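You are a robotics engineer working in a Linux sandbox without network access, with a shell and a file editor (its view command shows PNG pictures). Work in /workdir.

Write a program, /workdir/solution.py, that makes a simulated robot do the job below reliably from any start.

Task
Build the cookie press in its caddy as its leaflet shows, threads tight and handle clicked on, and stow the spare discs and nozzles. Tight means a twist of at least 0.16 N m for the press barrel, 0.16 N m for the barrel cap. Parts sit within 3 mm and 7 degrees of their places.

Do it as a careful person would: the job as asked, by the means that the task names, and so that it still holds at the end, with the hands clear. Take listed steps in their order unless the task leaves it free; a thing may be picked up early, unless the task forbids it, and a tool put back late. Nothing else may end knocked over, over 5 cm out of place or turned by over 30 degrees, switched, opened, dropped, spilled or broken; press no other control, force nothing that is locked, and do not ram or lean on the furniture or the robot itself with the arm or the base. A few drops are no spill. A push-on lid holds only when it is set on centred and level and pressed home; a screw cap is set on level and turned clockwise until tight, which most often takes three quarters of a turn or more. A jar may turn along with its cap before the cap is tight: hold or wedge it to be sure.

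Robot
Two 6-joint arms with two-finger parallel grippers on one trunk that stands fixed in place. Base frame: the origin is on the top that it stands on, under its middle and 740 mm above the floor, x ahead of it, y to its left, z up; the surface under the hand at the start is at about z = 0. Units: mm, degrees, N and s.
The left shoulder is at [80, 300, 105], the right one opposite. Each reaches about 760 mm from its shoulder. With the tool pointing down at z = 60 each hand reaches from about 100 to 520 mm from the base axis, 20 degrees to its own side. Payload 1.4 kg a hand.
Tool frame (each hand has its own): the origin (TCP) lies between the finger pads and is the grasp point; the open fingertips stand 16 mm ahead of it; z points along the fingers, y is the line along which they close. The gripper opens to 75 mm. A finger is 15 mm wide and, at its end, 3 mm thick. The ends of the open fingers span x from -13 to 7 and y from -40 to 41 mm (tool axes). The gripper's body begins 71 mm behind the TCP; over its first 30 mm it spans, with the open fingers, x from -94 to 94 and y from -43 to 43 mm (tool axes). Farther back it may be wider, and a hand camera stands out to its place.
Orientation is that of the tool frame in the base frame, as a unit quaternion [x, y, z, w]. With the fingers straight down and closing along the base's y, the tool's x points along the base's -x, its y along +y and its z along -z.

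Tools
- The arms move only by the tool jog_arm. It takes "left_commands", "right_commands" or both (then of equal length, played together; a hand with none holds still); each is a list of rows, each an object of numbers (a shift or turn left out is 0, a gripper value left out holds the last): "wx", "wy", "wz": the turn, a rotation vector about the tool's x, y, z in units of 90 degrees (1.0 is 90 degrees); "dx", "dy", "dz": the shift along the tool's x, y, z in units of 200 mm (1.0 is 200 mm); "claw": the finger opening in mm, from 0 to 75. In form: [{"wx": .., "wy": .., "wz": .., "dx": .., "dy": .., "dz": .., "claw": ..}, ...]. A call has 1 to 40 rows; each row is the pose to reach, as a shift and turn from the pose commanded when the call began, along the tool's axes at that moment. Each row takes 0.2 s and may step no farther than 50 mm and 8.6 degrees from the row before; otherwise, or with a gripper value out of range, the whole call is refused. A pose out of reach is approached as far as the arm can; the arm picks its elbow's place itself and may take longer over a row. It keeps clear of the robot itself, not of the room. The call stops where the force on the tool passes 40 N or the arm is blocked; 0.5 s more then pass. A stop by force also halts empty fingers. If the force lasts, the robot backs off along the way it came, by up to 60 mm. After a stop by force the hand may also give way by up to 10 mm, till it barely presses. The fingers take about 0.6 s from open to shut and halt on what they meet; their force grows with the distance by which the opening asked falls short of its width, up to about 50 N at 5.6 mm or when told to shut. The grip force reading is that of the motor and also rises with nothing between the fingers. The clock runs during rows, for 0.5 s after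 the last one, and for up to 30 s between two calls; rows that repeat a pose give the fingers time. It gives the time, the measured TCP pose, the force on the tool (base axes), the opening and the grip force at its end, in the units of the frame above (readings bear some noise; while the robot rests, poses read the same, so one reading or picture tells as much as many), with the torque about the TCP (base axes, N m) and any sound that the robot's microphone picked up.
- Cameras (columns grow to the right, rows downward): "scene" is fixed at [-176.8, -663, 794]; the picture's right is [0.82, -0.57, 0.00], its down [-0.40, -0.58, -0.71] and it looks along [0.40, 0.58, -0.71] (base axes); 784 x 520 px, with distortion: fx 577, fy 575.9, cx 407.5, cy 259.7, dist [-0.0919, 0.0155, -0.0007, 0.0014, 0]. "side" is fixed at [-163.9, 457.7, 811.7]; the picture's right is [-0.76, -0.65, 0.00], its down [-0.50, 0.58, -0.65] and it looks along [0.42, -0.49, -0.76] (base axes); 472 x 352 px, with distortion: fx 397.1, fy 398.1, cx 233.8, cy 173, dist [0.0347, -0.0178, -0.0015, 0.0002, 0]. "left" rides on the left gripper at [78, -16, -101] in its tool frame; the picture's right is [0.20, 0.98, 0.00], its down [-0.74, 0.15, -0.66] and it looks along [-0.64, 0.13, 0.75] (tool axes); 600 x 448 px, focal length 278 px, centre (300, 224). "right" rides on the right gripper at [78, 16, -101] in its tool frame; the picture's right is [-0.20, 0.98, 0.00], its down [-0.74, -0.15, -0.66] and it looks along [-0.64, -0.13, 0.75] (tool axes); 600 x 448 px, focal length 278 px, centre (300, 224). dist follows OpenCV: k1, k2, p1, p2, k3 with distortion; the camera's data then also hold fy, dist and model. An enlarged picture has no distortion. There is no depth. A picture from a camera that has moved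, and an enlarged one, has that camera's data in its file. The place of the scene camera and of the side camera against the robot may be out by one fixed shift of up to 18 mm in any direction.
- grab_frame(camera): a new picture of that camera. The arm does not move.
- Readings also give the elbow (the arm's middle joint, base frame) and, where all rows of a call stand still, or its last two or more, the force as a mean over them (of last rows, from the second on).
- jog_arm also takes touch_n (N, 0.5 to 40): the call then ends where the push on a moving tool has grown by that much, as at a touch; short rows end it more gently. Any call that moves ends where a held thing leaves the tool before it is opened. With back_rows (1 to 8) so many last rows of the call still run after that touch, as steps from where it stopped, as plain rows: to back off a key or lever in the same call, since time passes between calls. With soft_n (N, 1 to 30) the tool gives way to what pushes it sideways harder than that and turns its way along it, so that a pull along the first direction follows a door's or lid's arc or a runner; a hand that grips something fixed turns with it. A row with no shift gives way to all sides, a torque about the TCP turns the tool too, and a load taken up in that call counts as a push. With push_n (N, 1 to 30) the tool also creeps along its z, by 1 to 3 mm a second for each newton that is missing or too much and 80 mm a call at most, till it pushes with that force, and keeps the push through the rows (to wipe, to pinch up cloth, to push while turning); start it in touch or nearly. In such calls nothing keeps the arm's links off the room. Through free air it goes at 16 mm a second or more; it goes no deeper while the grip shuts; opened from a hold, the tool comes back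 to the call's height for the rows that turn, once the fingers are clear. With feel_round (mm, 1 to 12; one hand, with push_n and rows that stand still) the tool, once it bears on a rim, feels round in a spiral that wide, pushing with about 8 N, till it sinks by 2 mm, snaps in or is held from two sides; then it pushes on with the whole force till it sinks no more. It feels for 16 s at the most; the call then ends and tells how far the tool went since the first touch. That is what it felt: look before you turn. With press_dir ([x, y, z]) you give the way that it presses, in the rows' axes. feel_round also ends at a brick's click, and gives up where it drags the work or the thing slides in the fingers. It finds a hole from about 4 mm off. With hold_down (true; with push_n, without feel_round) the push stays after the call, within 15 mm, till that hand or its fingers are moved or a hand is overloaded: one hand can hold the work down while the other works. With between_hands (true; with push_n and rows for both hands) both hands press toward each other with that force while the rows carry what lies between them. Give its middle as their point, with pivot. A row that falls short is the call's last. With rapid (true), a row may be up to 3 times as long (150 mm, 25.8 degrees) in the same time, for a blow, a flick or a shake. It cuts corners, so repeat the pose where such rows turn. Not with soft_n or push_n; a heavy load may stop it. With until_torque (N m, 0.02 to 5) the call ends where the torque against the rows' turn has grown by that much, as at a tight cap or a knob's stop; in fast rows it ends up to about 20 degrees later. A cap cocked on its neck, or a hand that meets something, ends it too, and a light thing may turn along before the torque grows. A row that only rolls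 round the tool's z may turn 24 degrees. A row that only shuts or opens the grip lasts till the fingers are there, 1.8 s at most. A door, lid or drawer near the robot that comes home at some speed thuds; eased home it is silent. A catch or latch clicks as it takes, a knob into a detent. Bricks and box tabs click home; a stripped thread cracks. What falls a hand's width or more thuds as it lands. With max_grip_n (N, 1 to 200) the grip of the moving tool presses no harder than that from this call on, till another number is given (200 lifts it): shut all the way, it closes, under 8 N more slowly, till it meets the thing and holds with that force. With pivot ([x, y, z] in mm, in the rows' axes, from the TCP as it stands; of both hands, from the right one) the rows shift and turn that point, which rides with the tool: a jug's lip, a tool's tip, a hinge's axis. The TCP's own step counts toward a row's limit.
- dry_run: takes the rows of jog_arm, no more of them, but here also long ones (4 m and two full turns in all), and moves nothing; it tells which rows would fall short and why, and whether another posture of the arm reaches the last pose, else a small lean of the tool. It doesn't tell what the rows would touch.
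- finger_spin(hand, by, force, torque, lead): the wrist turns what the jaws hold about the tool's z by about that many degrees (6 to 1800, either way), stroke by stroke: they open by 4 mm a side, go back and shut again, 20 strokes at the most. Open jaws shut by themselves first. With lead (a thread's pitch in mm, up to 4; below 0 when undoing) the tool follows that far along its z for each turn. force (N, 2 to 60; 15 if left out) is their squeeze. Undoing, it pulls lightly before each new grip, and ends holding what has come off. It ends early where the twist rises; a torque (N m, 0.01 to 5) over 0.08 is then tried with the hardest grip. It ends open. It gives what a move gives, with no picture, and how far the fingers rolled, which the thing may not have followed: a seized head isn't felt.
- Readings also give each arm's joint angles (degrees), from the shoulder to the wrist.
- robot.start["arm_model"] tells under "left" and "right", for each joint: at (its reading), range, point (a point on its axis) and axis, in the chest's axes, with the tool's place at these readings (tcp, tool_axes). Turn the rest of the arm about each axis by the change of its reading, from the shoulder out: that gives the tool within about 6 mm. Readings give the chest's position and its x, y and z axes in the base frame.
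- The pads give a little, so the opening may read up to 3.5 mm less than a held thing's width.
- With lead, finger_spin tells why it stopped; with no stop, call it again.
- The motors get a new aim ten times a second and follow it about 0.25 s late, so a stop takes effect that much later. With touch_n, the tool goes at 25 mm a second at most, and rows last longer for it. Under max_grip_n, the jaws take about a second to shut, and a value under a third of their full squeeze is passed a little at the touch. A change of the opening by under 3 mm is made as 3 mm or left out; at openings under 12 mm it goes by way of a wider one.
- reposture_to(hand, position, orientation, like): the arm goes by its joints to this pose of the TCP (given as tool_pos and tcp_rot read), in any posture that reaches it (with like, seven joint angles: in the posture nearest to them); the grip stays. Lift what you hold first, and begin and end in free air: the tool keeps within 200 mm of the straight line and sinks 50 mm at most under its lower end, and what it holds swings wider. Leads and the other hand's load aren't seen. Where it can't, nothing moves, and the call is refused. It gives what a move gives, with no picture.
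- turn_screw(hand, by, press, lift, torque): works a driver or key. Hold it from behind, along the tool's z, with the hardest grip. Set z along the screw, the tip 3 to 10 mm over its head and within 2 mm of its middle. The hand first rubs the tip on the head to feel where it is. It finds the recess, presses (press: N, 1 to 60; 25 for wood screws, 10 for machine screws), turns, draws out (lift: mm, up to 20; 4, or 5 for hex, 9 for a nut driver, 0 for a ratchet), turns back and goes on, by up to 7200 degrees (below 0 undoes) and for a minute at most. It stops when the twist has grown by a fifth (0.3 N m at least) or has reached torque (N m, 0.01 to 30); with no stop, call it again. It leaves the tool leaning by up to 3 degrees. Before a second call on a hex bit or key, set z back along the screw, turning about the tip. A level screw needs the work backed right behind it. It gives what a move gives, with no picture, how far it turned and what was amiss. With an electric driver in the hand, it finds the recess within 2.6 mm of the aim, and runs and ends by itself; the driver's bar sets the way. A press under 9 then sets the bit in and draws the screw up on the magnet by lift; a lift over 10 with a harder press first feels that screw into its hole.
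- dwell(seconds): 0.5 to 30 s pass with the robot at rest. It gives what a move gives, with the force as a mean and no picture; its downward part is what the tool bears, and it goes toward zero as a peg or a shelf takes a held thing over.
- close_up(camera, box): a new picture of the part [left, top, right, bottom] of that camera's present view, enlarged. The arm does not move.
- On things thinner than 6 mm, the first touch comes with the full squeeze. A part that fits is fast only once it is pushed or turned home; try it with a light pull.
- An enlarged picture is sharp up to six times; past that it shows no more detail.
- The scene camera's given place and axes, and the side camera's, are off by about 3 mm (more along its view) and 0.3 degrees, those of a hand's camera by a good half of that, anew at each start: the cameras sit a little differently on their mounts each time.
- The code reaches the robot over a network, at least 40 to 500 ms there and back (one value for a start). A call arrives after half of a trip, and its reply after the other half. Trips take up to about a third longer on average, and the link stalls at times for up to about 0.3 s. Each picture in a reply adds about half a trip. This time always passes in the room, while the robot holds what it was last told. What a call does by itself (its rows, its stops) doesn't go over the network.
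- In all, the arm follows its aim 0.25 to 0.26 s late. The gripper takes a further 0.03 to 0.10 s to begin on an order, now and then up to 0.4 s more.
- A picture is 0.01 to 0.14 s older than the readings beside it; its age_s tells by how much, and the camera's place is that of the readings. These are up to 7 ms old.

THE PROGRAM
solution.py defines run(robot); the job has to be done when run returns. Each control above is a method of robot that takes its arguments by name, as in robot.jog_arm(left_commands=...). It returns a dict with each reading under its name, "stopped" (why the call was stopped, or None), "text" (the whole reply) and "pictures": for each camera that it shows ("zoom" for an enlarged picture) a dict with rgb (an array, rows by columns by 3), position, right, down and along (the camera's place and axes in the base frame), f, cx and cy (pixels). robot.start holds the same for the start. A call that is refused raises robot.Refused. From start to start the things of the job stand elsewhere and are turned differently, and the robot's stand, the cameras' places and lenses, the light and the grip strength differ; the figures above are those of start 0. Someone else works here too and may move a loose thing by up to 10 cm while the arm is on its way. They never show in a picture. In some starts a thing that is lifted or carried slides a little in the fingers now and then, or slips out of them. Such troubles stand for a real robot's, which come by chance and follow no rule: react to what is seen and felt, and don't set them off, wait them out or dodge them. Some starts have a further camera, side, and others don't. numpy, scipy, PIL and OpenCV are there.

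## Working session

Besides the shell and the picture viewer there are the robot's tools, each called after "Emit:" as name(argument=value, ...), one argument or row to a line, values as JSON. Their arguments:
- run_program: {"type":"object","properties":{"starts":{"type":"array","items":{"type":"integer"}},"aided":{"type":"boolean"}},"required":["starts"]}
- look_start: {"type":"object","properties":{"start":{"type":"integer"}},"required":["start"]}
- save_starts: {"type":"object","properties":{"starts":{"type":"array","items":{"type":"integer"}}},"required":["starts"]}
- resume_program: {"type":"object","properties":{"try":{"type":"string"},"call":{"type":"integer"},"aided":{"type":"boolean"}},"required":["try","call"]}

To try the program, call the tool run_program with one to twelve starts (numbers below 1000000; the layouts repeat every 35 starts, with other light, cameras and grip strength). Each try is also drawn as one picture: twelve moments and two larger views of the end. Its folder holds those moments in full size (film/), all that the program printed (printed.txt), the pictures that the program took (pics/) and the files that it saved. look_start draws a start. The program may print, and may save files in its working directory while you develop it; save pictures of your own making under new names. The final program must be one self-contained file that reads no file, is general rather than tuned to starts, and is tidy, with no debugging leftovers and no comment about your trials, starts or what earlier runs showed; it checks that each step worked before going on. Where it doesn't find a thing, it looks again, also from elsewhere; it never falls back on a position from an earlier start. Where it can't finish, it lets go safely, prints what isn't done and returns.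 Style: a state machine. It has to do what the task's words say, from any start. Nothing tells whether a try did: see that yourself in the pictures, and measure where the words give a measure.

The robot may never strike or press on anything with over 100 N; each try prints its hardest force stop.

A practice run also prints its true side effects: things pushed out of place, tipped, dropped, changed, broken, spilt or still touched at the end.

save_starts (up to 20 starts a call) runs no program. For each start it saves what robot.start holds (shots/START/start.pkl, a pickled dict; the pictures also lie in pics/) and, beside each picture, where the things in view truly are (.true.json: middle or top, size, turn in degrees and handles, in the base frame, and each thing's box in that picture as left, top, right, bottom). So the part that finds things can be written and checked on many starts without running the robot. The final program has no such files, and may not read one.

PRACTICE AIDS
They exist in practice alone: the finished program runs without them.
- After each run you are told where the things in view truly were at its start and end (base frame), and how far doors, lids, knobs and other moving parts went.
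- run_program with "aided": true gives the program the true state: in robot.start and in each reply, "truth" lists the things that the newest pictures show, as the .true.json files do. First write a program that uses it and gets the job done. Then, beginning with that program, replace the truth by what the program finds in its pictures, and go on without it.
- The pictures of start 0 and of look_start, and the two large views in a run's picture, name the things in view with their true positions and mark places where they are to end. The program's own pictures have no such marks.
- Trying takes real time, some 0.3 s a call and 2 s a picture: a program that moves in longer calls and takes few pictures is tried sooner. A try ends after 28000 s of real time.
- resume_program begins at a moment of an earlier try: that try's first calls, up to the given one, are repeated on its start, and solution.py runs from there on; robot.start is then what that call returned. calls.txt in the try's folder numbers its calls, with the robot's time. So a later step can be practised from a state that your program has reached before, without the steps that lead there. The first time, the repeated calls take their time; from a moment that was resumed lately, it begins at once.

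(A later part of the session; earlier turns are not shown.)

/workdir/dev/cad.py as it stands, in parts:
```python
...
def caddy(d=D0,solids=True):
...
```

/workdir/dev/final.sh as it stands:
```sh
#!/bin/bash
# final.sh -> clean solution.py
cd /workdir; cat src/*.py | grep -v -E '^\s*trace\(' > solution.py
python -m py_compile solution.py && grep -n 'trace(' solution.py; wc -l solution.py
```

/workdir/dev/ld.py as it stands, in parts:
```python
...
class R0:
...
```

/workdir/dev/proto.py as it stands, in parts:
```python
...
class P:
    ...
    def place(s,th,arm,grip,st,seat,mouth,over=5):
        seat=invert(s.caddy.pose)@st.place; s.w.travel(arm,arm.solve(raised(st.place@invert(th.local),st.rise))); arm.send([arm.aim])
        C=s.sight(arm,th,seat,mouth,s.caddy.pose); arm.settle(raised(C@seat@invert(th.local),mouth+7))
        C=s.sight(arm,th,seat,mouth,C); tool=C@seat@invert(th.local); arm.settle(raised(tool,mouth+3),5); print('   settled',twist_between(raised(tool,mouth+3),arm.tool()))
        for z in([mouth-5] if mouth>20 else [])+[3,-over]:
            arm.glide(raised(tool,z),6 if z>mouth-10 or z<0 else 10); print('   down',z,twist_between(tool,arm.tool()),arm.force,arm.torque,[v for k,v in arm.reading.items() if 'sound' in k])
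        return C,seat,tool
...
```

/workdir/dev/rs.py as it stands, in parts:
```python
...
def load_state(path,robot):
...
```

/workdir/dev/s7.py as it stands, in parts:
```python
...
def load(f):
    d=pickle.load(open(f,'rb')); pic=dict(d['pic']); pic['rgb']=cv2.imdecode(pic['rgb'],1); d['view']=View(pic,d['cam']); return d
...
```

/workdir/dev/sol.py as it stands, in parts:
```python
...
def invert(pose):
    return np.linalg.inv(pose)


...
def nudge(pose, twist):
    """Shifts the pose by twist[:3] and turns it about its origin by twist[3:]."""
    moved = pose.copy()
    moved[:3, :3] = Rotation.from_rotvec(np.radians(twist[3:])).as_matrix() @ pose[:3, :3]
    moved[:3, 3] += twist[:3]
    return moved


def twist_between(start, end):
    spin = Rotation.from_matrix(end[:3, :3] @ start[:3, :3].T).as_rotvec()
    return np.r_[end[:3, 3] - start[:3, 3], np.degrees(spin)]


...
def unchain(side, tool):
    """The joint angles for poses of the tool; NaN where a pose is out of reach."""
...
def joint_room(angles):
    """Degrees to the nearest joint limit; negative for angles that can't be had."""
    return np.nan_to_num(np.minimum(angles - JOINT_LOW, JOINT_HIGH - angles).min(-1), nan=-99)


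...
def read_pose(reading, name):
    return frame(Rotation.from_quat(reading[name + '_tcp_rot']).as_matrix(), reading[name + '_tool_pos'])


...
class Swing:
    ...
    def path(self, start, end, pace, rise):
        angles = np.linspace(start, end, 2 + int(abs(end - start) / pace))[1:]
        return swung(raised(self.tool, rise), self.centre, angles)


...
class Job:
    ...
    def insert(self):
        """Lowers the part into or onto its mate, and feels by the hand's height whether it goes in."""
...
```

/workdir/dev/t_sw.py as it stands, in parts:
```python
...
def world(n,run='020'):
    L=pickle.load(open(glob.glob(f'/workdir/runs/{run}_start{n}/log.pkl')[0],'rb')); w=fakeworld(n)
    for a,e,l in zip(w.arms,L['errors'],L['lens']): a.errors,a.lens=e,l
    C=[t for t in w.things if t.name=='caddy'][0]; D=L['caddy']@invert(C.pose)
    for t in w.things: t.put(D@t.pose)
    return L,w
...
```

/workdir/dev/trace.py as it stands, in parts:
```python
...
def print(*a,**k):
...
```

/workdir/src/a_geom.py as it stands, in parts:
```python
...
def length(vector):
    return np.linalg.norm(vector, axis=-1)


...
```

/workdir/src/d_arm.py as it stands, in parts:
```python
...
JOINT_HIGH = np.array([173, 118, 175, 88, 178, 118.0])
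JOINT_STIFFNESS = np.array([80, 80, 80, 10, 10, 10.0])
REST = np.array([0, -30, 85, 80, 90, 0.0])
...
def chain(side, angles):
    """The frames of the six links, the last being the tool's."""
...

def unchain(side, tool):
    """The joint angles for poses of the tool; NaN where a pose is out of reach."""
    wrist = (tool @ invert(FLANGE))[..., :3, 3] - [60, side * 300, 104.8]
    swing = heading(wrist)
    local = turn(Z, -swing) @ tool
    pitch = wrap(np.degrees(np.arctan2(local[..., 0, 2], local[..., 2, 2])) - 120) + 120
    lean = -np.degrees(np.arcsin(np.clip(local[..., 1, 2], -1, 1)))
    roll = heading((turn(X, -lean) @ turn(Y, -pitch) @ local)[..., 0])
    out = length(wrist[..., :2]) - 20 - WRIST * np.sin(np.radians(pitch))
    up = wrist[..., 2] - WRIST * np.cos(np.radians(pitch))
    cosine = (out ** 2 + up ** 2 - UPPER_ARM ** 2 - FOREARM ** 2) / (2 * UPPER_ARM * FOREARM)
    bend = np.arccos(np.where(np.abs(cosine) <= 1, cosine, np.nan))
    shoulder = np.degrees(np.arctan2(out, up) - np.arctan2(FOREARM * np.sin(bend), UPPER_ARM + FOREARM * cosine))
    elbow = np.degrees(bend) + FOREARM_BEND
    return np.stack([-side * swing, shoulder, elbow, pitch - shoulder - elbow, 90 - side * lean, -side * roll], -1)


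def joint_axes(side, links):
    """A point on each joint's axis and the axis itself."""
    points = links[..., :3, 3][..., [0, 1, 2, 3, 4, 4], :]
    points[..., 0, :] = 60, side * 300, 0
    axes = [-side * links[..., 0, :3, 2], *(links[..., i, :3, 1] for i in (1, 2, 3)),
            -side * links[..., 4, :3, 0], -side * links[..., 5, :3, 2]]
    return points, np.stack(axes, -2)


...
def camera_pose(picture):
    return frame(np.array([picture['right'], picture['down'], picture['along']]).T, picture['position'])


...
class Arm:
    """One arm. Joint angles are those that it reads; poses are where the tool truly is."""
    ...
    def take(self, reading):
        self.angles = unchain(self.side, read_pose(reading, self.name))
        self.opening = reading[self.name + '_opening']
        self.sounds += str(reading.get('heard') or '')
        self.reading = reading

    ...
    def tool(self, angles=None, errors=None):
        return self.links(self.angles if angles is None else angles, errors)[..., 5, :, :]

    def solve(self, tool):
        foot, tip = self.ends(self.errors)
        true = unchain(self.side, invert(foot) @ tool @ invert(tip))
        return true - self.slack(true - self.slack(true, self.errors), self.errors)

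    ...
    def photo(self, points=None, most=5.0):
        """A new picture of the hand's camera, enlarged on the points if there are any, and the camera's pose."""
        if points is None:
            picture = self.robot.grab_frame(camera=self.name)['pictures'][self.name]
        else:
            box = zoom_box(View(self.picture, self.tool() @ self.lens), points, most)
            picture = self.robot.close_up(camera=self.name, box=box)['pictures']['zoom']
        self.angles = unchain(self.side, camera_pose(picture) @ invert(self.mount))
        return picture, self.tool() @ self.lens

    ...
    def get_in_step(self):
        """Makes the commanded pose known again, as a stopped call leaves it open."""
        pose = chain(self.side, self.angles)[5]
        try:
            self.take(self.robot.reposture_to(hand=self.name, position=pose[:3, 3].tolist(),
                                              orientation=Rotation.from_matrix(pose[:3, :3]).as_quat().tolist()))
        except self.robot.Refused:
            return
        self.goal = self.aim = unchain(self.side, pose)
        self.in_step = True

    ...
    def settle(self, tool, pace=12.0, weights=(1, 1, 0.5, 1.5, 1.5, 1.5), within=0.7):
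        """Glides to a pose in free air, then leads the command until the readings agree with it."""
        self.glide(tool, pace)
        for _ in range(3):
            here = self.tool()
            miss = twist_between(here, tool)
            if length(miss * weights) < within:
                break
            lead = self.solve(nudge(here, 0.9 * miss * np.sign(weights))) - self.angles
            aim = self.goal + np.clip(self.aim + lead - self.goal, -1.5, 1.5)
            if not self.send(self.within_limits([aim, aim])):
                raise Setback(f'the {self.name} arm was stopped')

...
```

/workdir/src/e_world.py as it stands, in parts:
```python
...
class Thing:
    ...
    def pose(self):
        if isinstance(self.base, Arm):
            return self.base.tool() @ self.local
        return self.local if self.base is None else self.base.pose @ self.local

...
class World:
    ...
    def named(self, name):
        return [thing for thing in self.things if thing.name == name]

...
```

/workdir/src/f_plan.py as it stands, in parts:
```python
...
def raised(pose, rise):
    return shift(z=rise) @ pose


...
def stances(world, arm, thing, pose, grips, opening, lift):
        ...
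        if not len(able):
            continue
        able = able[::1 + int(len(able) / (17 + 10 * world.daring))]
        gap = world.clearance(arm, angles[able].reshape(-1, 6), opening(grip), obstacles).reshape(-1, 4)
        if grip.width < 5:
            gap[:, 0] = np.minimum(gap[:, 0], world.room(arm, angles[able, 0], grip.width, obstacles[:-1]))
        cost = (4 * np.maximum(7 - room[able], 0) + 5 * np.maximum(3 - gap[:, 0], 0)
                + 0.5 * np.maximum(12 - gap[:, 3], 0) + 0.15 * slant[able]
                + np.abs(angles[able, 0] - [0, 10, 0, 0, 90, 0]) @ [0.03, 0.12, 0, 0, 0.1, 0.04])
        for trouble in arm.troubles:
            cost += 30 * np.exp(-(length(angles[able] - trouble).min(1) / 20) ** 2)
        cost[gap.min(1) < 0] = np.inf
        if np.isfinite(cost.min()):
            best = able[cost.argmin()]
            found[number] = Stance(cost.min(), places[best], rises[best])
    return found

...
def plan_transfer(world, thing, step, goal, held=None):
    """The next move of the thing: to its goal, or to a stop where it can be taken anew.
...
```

```bash
cd /workdir; nproc; cp solution.py /tmp/solution_051.py; cat > /tmp/q2.py <<'E'
import sys; sys.path.insert(0,'/workdir')
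from solution import *
import glob,pickle
from multiprocessing import Pool
def one(d):
    out=[]
    for f in sorted(glob.glob(d+'/d*.pkl')):
        p=pickle.load(open(f,'rb'))
        if p['kind'] in('approach','in hand'):
            t=p['tool']; a=[unchain(s,t) for s in(1,-1)]
            a=[x for x in a if joint_room(x)>-8]
            e=max([x[2] for x in a],default=0)
            out.append((round(e,1),d[-16:],f[-8:],p['kind'],p['name'],t[:3,3].round().tolist()))
    return out
if __name__=='__main__':
    r=sum(Pool(4).map(one,sorted(glob.glob('/workdir/runs/04[789]_*'))),[])
    r.sort(); print(len(r))
    for x in r[:40]: print(*x)
E
time python /tmp/q2.py
cat dev/sol.py >/dev/null; cp /tmp/solution_051.py solution.py; cat >> solution.py <<'E'


def run(robot):
    print(robot.start['right_tool_pos'], robot.start['right_joint angles'], robot.start.get('stopped'))
    print('model:', unchain(-1, read_pose(robot.start, 'right')))
E
```

```text
2
805
22.7 s/047_start15742 d085.pkl approach ring [97.0, -828.0, 70.0]
24.5 s/047_start15742 d108.pkl approach plunger [487.0, -791.0, 180.0]
26.5 s/047_start15742 d109.pkl approach plunger [489.0, -795.0, 183.0]
28.4 s/047_start15742 d110.pkl approach plunger [488.0, -794.0, 187.0]
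30.2 /049_start708826 d082.pkl approach nozzle [617.0, 164.0, 58.0]
33.2 /049_start708826 d084.pkl approach nozzle [618.0, 165.0, 73.0]
35.1 ns/049_start6801 d068.pkl approach nozzle [446.0, -14.0, 75.0]
35.3 s/047_start15742 d107.pkl approach plunger [487.0, -790.0, 191.0]
39.9 /047_start235573 d065.pkl in hand purple [264.0, -141.0, 87.0]
40.1 /047_start839293 d076.pkl in hand nozzle [283.0, -213.0, 89.0]
40.1 /049_start708826 d070.pkl in hand nozzle [440.0, -26.0, 87.0]
40.8 /047_start839293 d079.pkl in hand nozzle [280.0, -210.0, 85.0]
40.8 /049_start145993 d078.pkl approach ring [554.0, -637.0, 72.0]
41.2 /049_start708826 d086.pkl in hand nozzle [448.0, -71.0, 87.0]
45.0 /049_start708826 d042.pkl approach yellow [396.0, 139.0, 82.0]
45.4 /048_start183715 d042.pkl in hand blue [342.0, -98.0, 90.0]
45.5 /047_start117659 d065.pkl approach nozzle [582.0, -103.0, 77.0]
45.6 /047_start235573 d028.pkl in hand green [307.0, -90.0, 88.0]
46.7 /048_start183715 d035.pkl in hand green [359.0, -50.0, 92.0]
47.3 /047_start117659 d071.pkl approach nozzle [416.0, 1.0, 75.0]
48.8 /048_start209542 d034.pkl in hand blue [303.0, -107.0, 88.0]
49.0 /048_start183715 d056.pkl in hand purple [303.0, -88.0, 87.0]
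49.2 /047_start658935 d128.pkl in hand handle [217.0, 85.0, 254.0]
49.4 /047_start235573 d026.pkl approach green [444.0, 52.0, 85.0]
50.4 /048_start874511 d027.pkl approach green [409.0, 19.0, 87.0]
50.5 /049_start708826 d089.pkl in hand nozzle [445.0, -75.0, 80.0]
50.7 /049_start152364 d039.pkl in hand blue [312.0, -56.0, 87.0]
51.0 /047_start117659 d107.pkl approach plunger [433.0, -671.0, 194.0]
52.7 /047_start235573 d040.pkl approach yellow [405.0, 27.0, 86.0]
53.0 s/047_start15742 d086.pkl approach ring [99.0, -827.0, 64.0]
53.5 /049_start510867 d105.pkl in hand plunger [264.0, -22.0, 313.0]
53.6 /048_start209542 d048.pkl in hand purple [257.0, -100.0, 87.0]
54.8 /048_start874511 d048.pkl approach purple [416.0, 76.0, 86.0]
55.6 /049_start159849 d056.pkl approach nozzle [377.0, -38.0, 74.0]
56.0 /047_start249264 d027.pkl approach green [420.0, 14.0, 85.0]
56.7 s/047_start15742 d075.pkl in hand nozzle [329.0, -622.0, 88.0]
57.5 /049_start708826 d052.pkl in hand purple [276.0, -114.0, 87.0]
58.4 ns/049_start2740 d111.pkl approach plunger [154.0, -199.0, 193.0]
58.6 /048_start447369 d101.pkl in hand plunger [302.0, -62.0, 325.0]
58.8 /047_start839293 d035.pkl in hand blue [345.0, -33.0, 86.0]
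real	0m2.278s
user	0m1.668s
sys	0m0.933s
```

Emit:
resume_program(
  try="051_start440222",
  call=290,
)

```text
start 440222: the program ran to its end; ended at 523 s after 0 calls; force stops 0; side effects: none; picture: runs/053_start440222/film.png
truly, at the start (base frame, mm): cookie press caddy middle [304.0, -513.0, 14.0], turned -85.0 degrees; six-sided foot ring middle [109.0, -835.0, 14.0], turned -91.0 degrees; red pattern disc middle [213.0, -232.0, 18.0], turned -109.0 degrees; green pattern disc middle [292.0, -293.0, 26.0], turned -109.0 degrees; blue pattern disc middle [269.0, -222.0, 26.0], turned -109.0 degrees; yellow pattern disc middle [250.0, -278.0, 26.0], turned -109.0 degrees; purple pattern disc middle [312.0, -236.0, 26.0], turned -109.0 degrees; plunger middle [503.0, -798.0, 80.0], turned 14.0 degrees; icing nozzle middle [386.0, -202.0, 20.0], turned 171.0 degrees; icing nozzle middle [426.0, -182.0, 20.0], turned -6.0 degrees; icing nozzle middle [441.0, -298.0, 20.0], turned 148.0 degrees; icing nozzle middle [163.0, -471.0, 20.0], turned 164.0 degrees; press barrel middle [93.0, -585.0, 25.0], turned 115.0 degrees; barrel cap middle [426.0, -492.0, 9.0], turned -26.0 degrees; plunger handle middle [410.0, -611.0, 14.0], turned -56.0 degrees; slate base middle [330.0, 300.0, 20.0], turned -90.0 degrees
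truly, at the end (base frame, mm): cookie press caddy middle [304.0, -513.0, 14.0], turned -85.0 degrees; six-sided foot ring middle [109.0, -835.0, 14.0], turned -91.0 degrees; red pattern disc middle [212.0, -232.0, 18.0], turned -109.0 degrees; green pattern disc middle [318.0, -391.0, 34.0], turned 95.0 degrees; blue pattern disc middle [322.0, -445.0, 34.0], turned 95.0 degrees; yellow pattern disc middle [274.0, -396.0, 34.0], turned 95.0 degrees; purple pattern disc middle [279.0, -449.0, 34.0], turned 95.0 degrees; plunger middle [503.0, -798.0, 80.0], turned 14.0 degrees; icing nozzle middle [337.0, -625.0, 34.0], turned 163.0 degrees; icing nozzle middle [291.0, -629.0, 34.0], turned -72.0 degrees; icing nozzle middle [287.0, -581.0, 34.0], turned 59.0 degrees; icing nozzle middle [333.0, -576.0, 34.0], turned -172.0 degrees; press barrel middle [93.0, -585.0, 25.0], turned 115.0 degrees; barrel cap middle [426.0, -492.0, 9.0], turned -26.0 degrees; plunger handle middle [410.0, -611.0, 14.0], turned -56.0 degrees; slate base middle [330.0, 300.0, 20.0], turned -90.0 degrees
[101.2, -838.5, 75.5] [-85.2, 64.2, 0.0, 17.4, 77.5, 85.2, -24.4] None
model: [-85.17772251          nan          nan          nan  85.17788405
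 -24.48197599]
```

```bash
cd /workdir; cp /tmp/solution_051.py solution.py; cp /tmp/solution_051.py /tmp/old_sol.py
python - <<'E'
import re
p='src/d_arm.py'; s=open(p).read()
s=s.replace('''def unchain(side, tool):
    """The joint angles for poses of the tool; NaN where a pose is out of reach."""
''','''def unchain(side, tool, beyond=np.nan):
    """The joint angles for poses of the tool. Where a pose is out of reach, beyond is the cosine of the elbow's bend."""
''')
s=s.replace('''    bend = np.arccos(np.where(np.abs(cosine) <= 1, cosine, np.nan))
''','''    cosine = np.where(np.abs(cosine) <= 1, cosine, beyond)
    bend = np.arccos(cosine)
''')
s=s.replace('''def joint_axes(side, links):''','''def posture(side, tool):
    """The joint angles for a pose that the arm has. One a hair beyond the model's reach has a straight elbow."""
    return unchain(side, tool, beyond=1.0)


def joint_axes(side, links):''')
s=s.replace("self.angles = unchain(self.side, read_pose(reading, self.name))","self.angles = posture(self.side, read_pose(reading, self.name))")
s=s.replace("self.angles = unchain(self.side, camera_pose(picture) @ invert(self.mount))","self.angles = posture(self.side, camera_pose(picture) @ invert(self.mount))")
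s=s.replace("self.goal = self.aim = unchain(self.side, pose)","self.goal = self.aim = posture(self.side, pose)")
s=s.replace('''JOINT_STIFFNESS =''','''BENT_ELBOW = 42.0  # straighter than this, the arm can hardly correct its reach
JOINT_STIFFNESS =''',1)
open(p,'w').write(s)
p='src/f_plan.py'; s=open(p).read()
s=s.replace('''                + np.abs(angles[able, 0] - [0, 10''','''                + 1.5 * np.maximum(BENT_ELBOW - angles[able, :, 2].min(1), 0)
                + np.abs(angles[able, 0] - [0, 10''')
open(p,'w').write(s)
E
diff -r /tmp/src_049b src; cat src/*.py > dev/sol.py; grep -n "plunger" runs/047_start15742/log.txt | cut -c1-170 | head -50; grep -n "plan nozzle\|Setback" runs/049_start708826/log.txt | cut -c1-150; cat dev/ld.py; cat dev/t_plan.py | head -30
```

```text
diff -r /tmp/src_049b/d_arm.py src/d_arm.py
9a10
> BENT_ELBOW = 42.0  # straighter than this, the arm can hardly correct its reach
34,35c35,36
< def unchain(side, tool):
<     """The joint angles for poses of the tool; NaN where a pose is out of reach."""
---
> def unchain(side, tool, beyond=np.nan):
>     """The joint angles for poses of the tool. Where a pose is out of reach, beyond is the cosine of the elbow's bend."""
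45c46,47
<     bend = np.arccos(np.where(np.abs(cosine) <= 1, cosine, np.nan))
---
>     cosine = np.where(np.abs(cosine) <= 1, cosine, beyond)
>     bend = np.arccos(cosine)
50a53,57
> def posture(side, tool):
>     """The joint angles for a pose that the arm has. One a hair beyond the model's reach has a straight elbow."""
>     return unchain(side, tool, beyond=1.0)
> 
> 
138c145
<         self.angles = unchain(self.side, read_pose(reading, self.name))
---
>         self.angles = posture(self.side, read_pose(reading, self.name))
194c201
<         self.angles = unchain(self.side, camera_pose(picture) @ invert(self.mount))
---
>         self.angles = posture(self.side, camera_pose(picture) @ invert(self.mount))
211c218
<         self.goal = self.aim = unchain(self.side, pose)
---
>         self.goal = self.aim = posture(self.side, pose)
diff -r /tmp/src_049b/f_plan.py src/f_plan.py
52a53
>                 + 1.5 * np.maximum(BENT_ELBOW - angles[able, :, 2].min(1), 0)
28:53    [21] spot plunger m=0.25 score 0.20 at [ 139.8 -420.3   -0.3] err [-351.7  378.5   -0.3] tilt 0 incaddy [301.3 173.4  80. ]
29:54    [22] spot plunger m=0.30 score 0.18 at [ 542.6 -305.4    0. ] err [ 52.4 491.7   0. ] tilt 0 incaddy [301.3 173.4  80. ]
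35:66    [28] spot plunger m=0.82 score 0.37 at [ 491.6 -797.4    0.1] err [0.6 0.9 0.1] tilt 0 incaddy [301.3 173.4  80. ]
293:481 == vet plunger t=None real=1515
294:481 == approach plunger t=None real=1515
295:481    plan plunger right lean 60 final 52 from [ 491.6 -797.4    0. ]
296:483    [107] approach plunger m=0.84 moved [-0.9 -1.4  1.2] err [0.8 0.3 1.2] tilt 0 incaddy [301.3 173.4  80. ]
297:483 == grasp plunger t=None real=1520
298:493 !! Setback: the fingers did not get round the plunger part
299:493 == recover plunger t=936.3 real=1530
300:494 == choose plunger t=938.0 real=1532
301:494 !! CHECKPOINT choose_plunger call 494
302:494 == vet plunger t=938.0 real=1533
303:494 == approach plunger t=938.0 real=1533
304:494    plan plunger right lean 60 final 60 from [ 490.7 -798.8    0. ]
305:496    [108] approach plunger m=0.78 moved [ 5.2 -3.1  3.7] err [ 5.8 -3.   3.7] tilt 0 incaddy [301.3 173.4  80. ]
306:496 == grasp plunger t=None real=1536
308:496 == recover plunger t=None real=1536
309:496 == choose plunger t=None real=1536
310:496 !! CHECKPOINT choose_plunger call 496
311:496 == vet plunger t=None real=1536
312:496 == approach plunger t=None real=1536
313:496    plan plunger right lean 60 final 81 from [ 495.9 -802.     0. ]
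314:498    [109] approach plunger m=0.86 moved [-3.4  1.1  3.1] err [ 2.6 -1.8  3.1] tilt 0 incaddy [301.3 173.4  80. ]
315:498 == grasp plunger t=None real=1540
316:509 !! Setback: the fingers did not get round the plunger part
317:509 == recover plunger t=957.2 real=1551
318:510 == choose plunger t=959.2 real=1553
319:510 !! CHECKPOINT choose_plunger call 510
320:510 == vet plunger t=959.2 real=1560
321:510 == approach plunger t=959.2 real=1560
322:510    plan plunger right lean 60 final 97 from [ 492.6 -800.9    0. ]
323:512    [110] approach plunger m=0.80 moved [1.3 1.7 2.1] err [ 3.8 -0.1  2.1] tilt 0 incaddy [301.3 173.4  80. ]
324:512 == grasp plunger t=None real=1567
326:526 == bring plunger t=985.9 real=1583
327:527 == witness plunger t=990.7 real=1590
330:532    [113] in hand plunger m=0.83 moved [-1.4 -0.2 -0.6 -0.5 -0.1  0. ] err [ 0.3 -0.6  1.3] tilt 1 incaddy [  1.6  -4.2 252. ]
331:532 == insert plunger t=1010.5 real=1620
342:549 == release plunger t=1033.7 real=1662
343:552 == check plunger t=1039.4 real=1668
345:554    [115] check plunger m=0.80 off [ 0.6 -0.7  1.4  0.  -0.4 -0. ] err [-1.   0.3  1.4] tilt 0 incaddy [  1.1   0.9 123. ]
346:554 == choose plunger t=None real=1673
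347:554 !! CHECKPOINT choose_plunger call 554
119:200    plan nozzle left lean 20 final 20 from [415.3  41.4   0. ]
138:231    plan nozzle right lean 10 final 16 from [295.9  86.9   0. ]
157:262    plan nozzle right lean 10 final 14 from [115.6  -4.3   0. ]
190:336    plan nozzle left lean -30 final 69 from [622.8 158.2   0. ]
192:338 !! Setback: the nozzle part is not where it was
202:341    plan nozzle left lean -30 final 92 from [622.3 158.4   0. ]
217:376 !! Setback: the nozzle part did not go in
221:376 == replan nozzle t=893.2 real=1276
import sys,glob,os
os.environ['OMP_NUM_THREADS']='1'
import numpy as np
src=''.join(open(f).read() for f in sorted(glob.glob('/workdir/src/*.py')))+open('/workdir/dev/ck.py').read()
exec(src,globals())
def trace(*a,**k): pass
np.set_printoptions(suppress=True,linewidth=200,precision=1)
class R0:
    n=0
def ck(run,n): return load_state(f'/workdir/runs/{run}/ck_{n}_*',R0())
from fake import *
import sys
for n in (map(int,sys.argv[1:]) if sys.argv[1:] else range(35)):
    t0=time.time(); w=fakeworld(n); by=lambda k:[t for t in w.things if t.name==k]; C=by('caddy')[0]; out=[]
    steps=[(by(c)[0],shift(*SLOTS[c],34)@turn(X,90),34,(90,90)) for c in SLOTS]+[(t,shift(*p,14),34,(-30,50)) for t,p in zip(by('nozzle'),PEGS)]
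    steps+=[(by('ring')[0],shift(z=14),30,(-30,50)),(by('red')[0],shift(z=42),30,(-30,40)),(by('barrel')[0],shift(z=33),35,(-15,30)),(by('plunger')[0],shift(z=44),128,(0,60)),(by('cap')[0],shift(z=145),72,(0,50)),(by('handle')[0],shift(z=187),32,(0,50))]
    for th,seat,lift,leans in steps:
        s=th.name[:3]+':'
        for k in range(3):
            p=plan_transfer(w,th,C.pose@seat,lift,leans,w.arms)
            if p is None: s+='NONE'; break
            s+=f'{p.arm.name[0]}{p.grip.lean}/{p.cost:.0f}'+('' if p.final else '>')
            if p.final: break
            th.put(p.target.place)
        th.put(seat,C); out.append(s)
    print(n,f'{time.time()-t0:.0f}s',' '.join(out),flush=True)
```

```bash
cd /workdir/dev; cat > /tmp/q3.py <<'E'
import sys; sys.path.insert(0,'/workdir/dev')
exec(open('/workdir/dev/ld.py').read())
import time
def go(f):
    out=[]
    job=load_state(f,R0())
    left=[s for s in job.steps if not s.part]
    if not left or job.arm.load: return
    step=left[0]; placed=[o.part for o in job.steps]
    things=[t for t in job.world.named(step.name) if t not in placed and t.known]
    if not things: return
    goal=job.caddy.pose@step.seat
    th=sorted(things,key=lambda t:length((t.pose-goal)[:3,3]))[0]
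    for be in (0,42.0):
        globals()['BENT_ELBOW']=be; t0=time.time()
        p=plan_transfer(job.world,th,step,goal)
        if p is None: out.append('NONE'); continue
        el=[min(p.arm.solve(raised(s.place@p.grip.pose,s.rise*np.array([0,1])))[:,2]) for s in(p.source,p.target)]
        out.append(f"{p.arm.name[0]} lean {p.grip.lean} z{p.grip.pose[2,3]:.0f} {'final' if p.final else 'stop'} c{p.cost:.0f} el {np.round(el)} {time.time()-t0:.1f}s")
    print(f.split('/')[-2][4:],f.split('/')[-1][3:-4],step.name,'|',out[0],'|',out[1],flush=True)
for f in sys.argv[1:]: go(f)
E
R=/workdir/runs; (timeout 200 python /tmp/q3.py $R/047_start15742/ck_{320,335,481,494,496,510}_* $R/049_start145993/ck_*choose* > /tmp/a.txt &  timeout 200 python /tmp/q3.py $R/049_start708826/ck_*choose* $R/049_start6801/ck_*choose_{purple,nozzle}* $R/047_start235573/ck_*choose_{green,blue,yellow}* > /tmp/b.txt; wait); cat /tmp/a.txt /tmp/b.txt
```

```text
start15742 320_choose_nozzle ring | r lean 20 z29 final c27 el [ 21. 113.] 0.3s | r lean 30 z29 final c32 el [ 59. 124.] 0.3s
start15742 335_choose_ring ring | r lean 30 z29 final c34 el [ 52. 124.] 0.3s | r lean 30 z29 final c34 el [ 52. 124.] 0.3s
start15742 481_choose_barrel plunger | r lean 60 z136 final c52 el [33. 98.] 0.6s | r lean 60 z136 final c65 el [34. 98.] 0.7s
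start15742 494_choose_plunger plunger | r lean 60 z136 final c60 el [18. 98.] 0.8s | r lean 60 z136 final c87 el [28. 98.] 0.8s
start15742 496_choose_plunger plunger | r lean 60 z136 final c81 el [19. 98.] 0.7s | r lean 60 z136 final c114 el [24. 98.] 8.0s
start15742 510_choose_plunger plunger | r lean 60 z136 final c97 el [23. 98.] 7.3s | r lean 60 z136 final c121 el [28. 98.] 7.4s
start145993 128_choose_blue yellow | r lean 90 z-0 final c7 el [87. 84.] 0.8s | r lean 90 z-0 final c7 el [87. 84.] 0.8s
start145993 155_choose_yellow purple | r lean 90 z-0 final c8 el [58. 99.] 0.8s | r lean 90 z-0 final c8 el [58. 99.] 0.7s
start145993 190_choose_purple nozzle | r lean 0 z20 final c7 el [110. 128.] 0.6s | r lean 0 z20 final c7 el [110. 128.] 0.6s
start145993 212_choose_nozzle nozzle | r lean 0 z20 final c11 el [127. 127.] 0.6s | r lean 0 z20 final c11 el [127. 127.] 0.6s
start145993 239_choose_nozzle nozzle | r lean 0 z20 final c29 el [ 77. 136.] 0.6s | r lean 0 z20 final c29 el [ 77. 136.] 0.6s
start145993 264_choose_nozzle nozzle | r lean 0 z20 final c26 el [ 60. 134.] 0.5s | r lean 0 z20 final c26 el [ 60. 134.] 0.6s
start145993 288_choose_nozzle ring | r lean 40 z28 final c43 el [ 38. 143.] 0.2s | r lean 40 z28 final c50 el [ 38. 143.] 0.3s
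start145993 317_choose_ring red | r lean 0 z12 final c42 el [ 89. 117.] 1.3s | r lean 0 z12 final c42 el [ 89. 117.] 1.3s
start145993 347_choose_red barrel | r lean -60 z79 stop c141 el [133. 127.] 7.2s | r lean -60 z79 stop c141 el [133. 127.] 6.5s
start145993 370_choose_barrel barrel | r lean 10 z82 final c21 el [104.  98.] 1.2s | r lean 10 z82 final c21 el [104.  98.] 1.2s
start145993 430_choose_barrel plunger | r lean 40 z139 final c31 el [93. 81.] 1.2s | r lean 40 z139 final c31 el [93. 81.] 1.2s
start145993 470_choose_plunger cap | r lean 30 z21 final c34 el [112.  97.] 0.4s | r lean 30 z21 final c34 el [112.  97.] 0.4s
start145993 533_choose_cap handle | r lean 30 z30 final c25 el [131.  94.] 0.3s | r lean 30 z30 final c25 el [131.  94.] 0.4s
start145993 62_choose_green green | NONE | NONE
start145993 66_choose_green green | r lean 90 z-0 final c8 el [75. 84.] 0.9s | r lean 90 z-0 final c8 el [75. 84.] 0.9s
start145993 99_choose_green blue | r lean 90 z-0 final c7 el [ 71. 100.] 1.0s | r lean 90 z-0 final c7 el [ 71. 100.] 1.1s
start708826 109_choose_green blue | l lean 90 z-0 final c15 el [96. 67.] 0.8s | l lean 90 z-0 final c15 el [96. 67.] 0.7s
start708826 138_choose_blue yellow | r lean 90 z-0 final c22 el [ 43. 110.] 0.6s | r lean 90 z-0 final c22 el [ 43. 110.] 0.6s
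start708826 170_choose_yellow purple | l lean 90 z-0 final c26 el [84. 57.] 0.7s | l lean 90 z-0 final c26 el [84. 57.] 0.7s
start708826 200_choose_purple nozzle | l lean 20 z21 final c20 el [80. 60.] 0.7s | l lean 20 z21 final c20 el [80. 60.] 0.8s
start708826 231_choose_nozzle nozzle | r lean 10 z20 final c16 el [54. 71.] 0.7s | r lean 10 z20 final c16 el [54. 71.] 0.7s
start708826 262_choose_nozzle nozzle | r lean 10 z20 final c14 el [107.  38.] 0.7s | r lean 20 z21 final c20 el [117.  65.] 0.7s
start708826 336_choose_nozzle nozzle | l lean -30 z21 final c69 el [26. 39.] 0.4s | l lean -30 z21 final c97 el [26. 50.] 3.8s
start708826 341_choose_nozzle nozzle | l lean -30 z21 final c92 el [30. 39.] 3.8s | l lean -30 z21 final c114 el [30. 50.] 3.7s
start708826 397_choose_nozzle ring | r lean 10 z28 final c16 el [112.  91.] 0.5s | r lean 10 z28 final c16 el [112.  91.] 0.5s
start708826 429_choose_ring red | l lean 20 z14 final c55 el [116.  66.] 1.3s | l lean 20 z14 final c55 el [116.  66.] 1.2s
start708826 461_choose_red barrel | r lean 60 z79 stop c135 el [128. 142.] 8.1s | r lean 60 z79 stop c135 el [128. 142.] 8.2s
start708826 486_choose_barrel barrel | r lean 20 z82 final c24 el [101.  76.] 1.3s | r lean 20 z82 final c24 el [101.  76.] 1.2s
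start708826 551_choose_barrel plunger | r lean 40 z139 final c28 el [100.  60.] 1.3s | r lean 40 z139 final c28 el [100.  60.] 1.2s
start708826 585_choose_plunger cap | r lean 30 z21 final c32 el [88. 73.] 0.3s | r lean 30 z21 final c32 el [88. 73.] 0.3s
start708826 648_choose_cap handle | r lean 30 z30 final c29 el [144.  70.] 0.3s | r lean 30 z30 final c29 el [144.  70.] 0.3s
start708826 85_choose_green green | l lean 90 z-0 final c16 el [78. 70.] 0.6s | l lean 90 z-0 final c16 el [78. 70.] 0.6s
start6801 187_choose_purple nozzle | r lean 0 z20 final c7 el [133. 101.] 0.5s | r lean 0 z20 final c7 el [133. 101.] 0.6s
start6801 211_choose_nozzle nozzle | r lean 0 z20 final c5 el [ 86. 112.] 0.6s | r lean 0 z20 final c5 el [ 86. 112.] 0.6s
start6801 233_choose_nozzle nozzle | r lean 10 z20 final c14 el [ 34. 107.] 0.6s | r lean 0 z20 final c16 el [49. 97.] 0.6s
start6801 263_choose_nozzle nozzle | r lean 0 z20 final c5 el [ 92. 108.] 0.6s | r lean 0 z20 final c5 el [ 92. 108.] 0.6s
start6801 290_choose_nozzle ring | r lean 0 z28 final c10 el [125. 110.] 0.4s | r lean 0 z28 final c10 el [125. 110.] 0.5s
start235573 68_choose_green green | l lean 90 z-0 final c18 el [48. 45.] 0.8s | l lean 90 z-0 final c18 el [48. 45.] 0.8s
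start235573 98_choose_green blue | l lean 90 z-0 final c17 el [67. 40.] 0.8s | l lean 90 z-0 final c17 el [67. 55.] 0.8s
start235573 124_choose_blue yellow | r lean 90 z-0 final c14 el [ 51. 101.] 0.8s | r lean 90 z-0 final c14 el [ 51. 101.] 0.8s
start235573 160_choose_yellow yellow | r lean 90 z-0 final c7 el [100. 101.] 0.8s | r lean 90 z-0 final c7 el [100. 101.] 0.8s
start235573 211_choose_yellow purple | l lean 90 z-0 final c17 el [66. 39.] 0.7s | l lean 90 z-0 final c17 el [66. 54.] 0.7s
```

```bash
cd /workdir; python - <<'E'
p='src/d_arm.py'; s=open(p).read()
s=s.replace('''def unchain(side, tool, beyond=np.nan):
    """The joint angles for poses of the tool. Where a pose is out of reach, beyond is the cosine of the elbow's bend."""
''','''def unchain(side, tool, stretch=False):
    """The joint angles for poses of the tool. Out of reach they are NaN, or with stretch those of a straight arm."""
''')
s=s.replace("cosine, beyond)","cosine, 1.0 if stretch else np.nan)")
s=s.replace('''def posture(side, tool):
    """The joint angles for a pose that the arm has. One a hair beyond the model's reach has a straight elbow."""
    return unchain(side, tool, beyond=1.0)


''','')
s=s.replace("posture(self.side, read_pose(reading, self.name))","unchain(self.side, read_pose(reading, self.name), stretch=True)")
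s=s.replace("posture(self.side, camera_pose(picture) @ invert(self.mount))","unchain(self.side, camera_pose(picture) @ invert(self.mount), stretch=True)")
s=s.replace("= posture(self.side, pose)","= unchain(self.side, pose, stretch=True)")
s=s.replace("lead = self.solve(nudge(here, 0.9 * miss * np.sign(weights))) - self.angles","lead = np.nan_to_num(self.solve(nudge(here, 0.9 * miss * np.sign(weights))) - self.angles)")
open(p,'w').write(s)
E
diff -r /tmp/src_049b src; cat src/*.py > dev/sol.py; dev/final.sh; awk 'length>120' solution.py; python -m pyflakes solution.py 2>/dev/null | head; cat > /tmp/q.py <<'E'
import sys; sys.path.insert(0,'/workdir')
from solution import *
import json,pickle
np.set_printoptions(suppress=True,linewidth=200,precision=2)
t=chain(-1,np.array([-85.2,64.2,14.5,80.4,85.2,-24.4]))[5]
for d in (0,0.3,1):
    u=raised(t,d); a=unchain(-1,u,stretch=True); print(unchain(-1,u),a,twist_between(u,chain(-1,a)[5]))
class R: start=pickle.load(open('/workdir/shots/440222/start.pkl','rb'))
print(Arm(R,'right',-1).angles)
E
python /tmp/q.py; cp -r src /tmp/src_054; md5sum solution.py
```

```text
diff -r /tmp/src_049b/d_arm.py src/d_arm.py
9a10
> BENT_ELBOW = 42.0  # straighter than this, the arm can hardly correct its reach
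34,35c35,36
< def unchain(side, tool):
<     """The joint angles for poses of the tool; NaN where a pose is out of reach."""
---
> def unchain(side, tool, stretch=False):
>     """The joint angles for poses of the tool. Out of reach they are NaN, or with stretch those of a straight arm."""
45c46,47
<     bend = np.arccos(np.where(np.abs(cosine) <= 1, cosine, np.nan))
---
>     cosine = np.where(np.abs(cosine) <= 1, cosine, 1.0 if stretch else np.nan)
>     bend = np.arccos(cosine)
138c140
<         self.angles = unchain(self.side, read_pose(reading, self.name))
---
>         self.angles = unchain(self.side, read_pose(reading, self.name), stretch=True)
194c196
<         self.angles = unchain(self.side, camera_pose(picture) @ invert(self.mount))
---
>         self.angles = unchain(self.side, camera_pose(picture) @ invert(self.mount), stretch=True)
211c213
<         self.goal = self.aim = unchain(self.side, pose)
---
>         self.goal = self.aim = unchain(self.side, pose, stretch=True)
292c294
<             lead = self.solve(nudge(here, 0.9 * miss * np.sign(weights))) - self.angles
---
>             lead = np.nan_to_num(self.solve(nudge(here, 0.9 * miss * np.sign(weights))) - self.angles)
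diff -r /tmp/src_049b/f_plan.py src/f_plan.py
52a53
>                 + 1.5 * np.maximum(BENT_ELBOW - angles[able, :, 2].min(1), 0)
140:    def trace(self, pose, points, tangents):
374:    pixels, normals = view.trace(pose, points, tangents)
398:                pixels, normals = view.trace(pose, points, tangents)
470:        pixels, normals = self.trace(poses, points, tangents)
1441:    pose = turn(Z, np.degrees(np.arctan2(spin[1, 0] - spin[0, 1], np.trace(spin)))) @ rest
2303 solution.py
[-85.2  64.2  14.5  80.4  85.2 -24.4] [-85.2  64.2  14.5  80.4  85.2 -24.4] [-0.  0. -0. -0. -0.  0.]
[-85.2   nan   nan   nan  85.2 -24.4] [-85.2   64.53  13.76  80.81  85.2  -24.4 ] [-0.01  0.11 -0.05 -0.   -0.    0.  ]
[-85.2   nan   nan   nan  85.2 -24.4] [-85.2   64.46  13.76  80.88  85.2  -24.4 ] [-0.03  0.38 -0.18 -0.   -0.    0.  ]
[ 0.41 26.47 73.61 81.51 89.65  0.29]
8bf753e2342cb85bad9ec4f512e60336  solution.py
```

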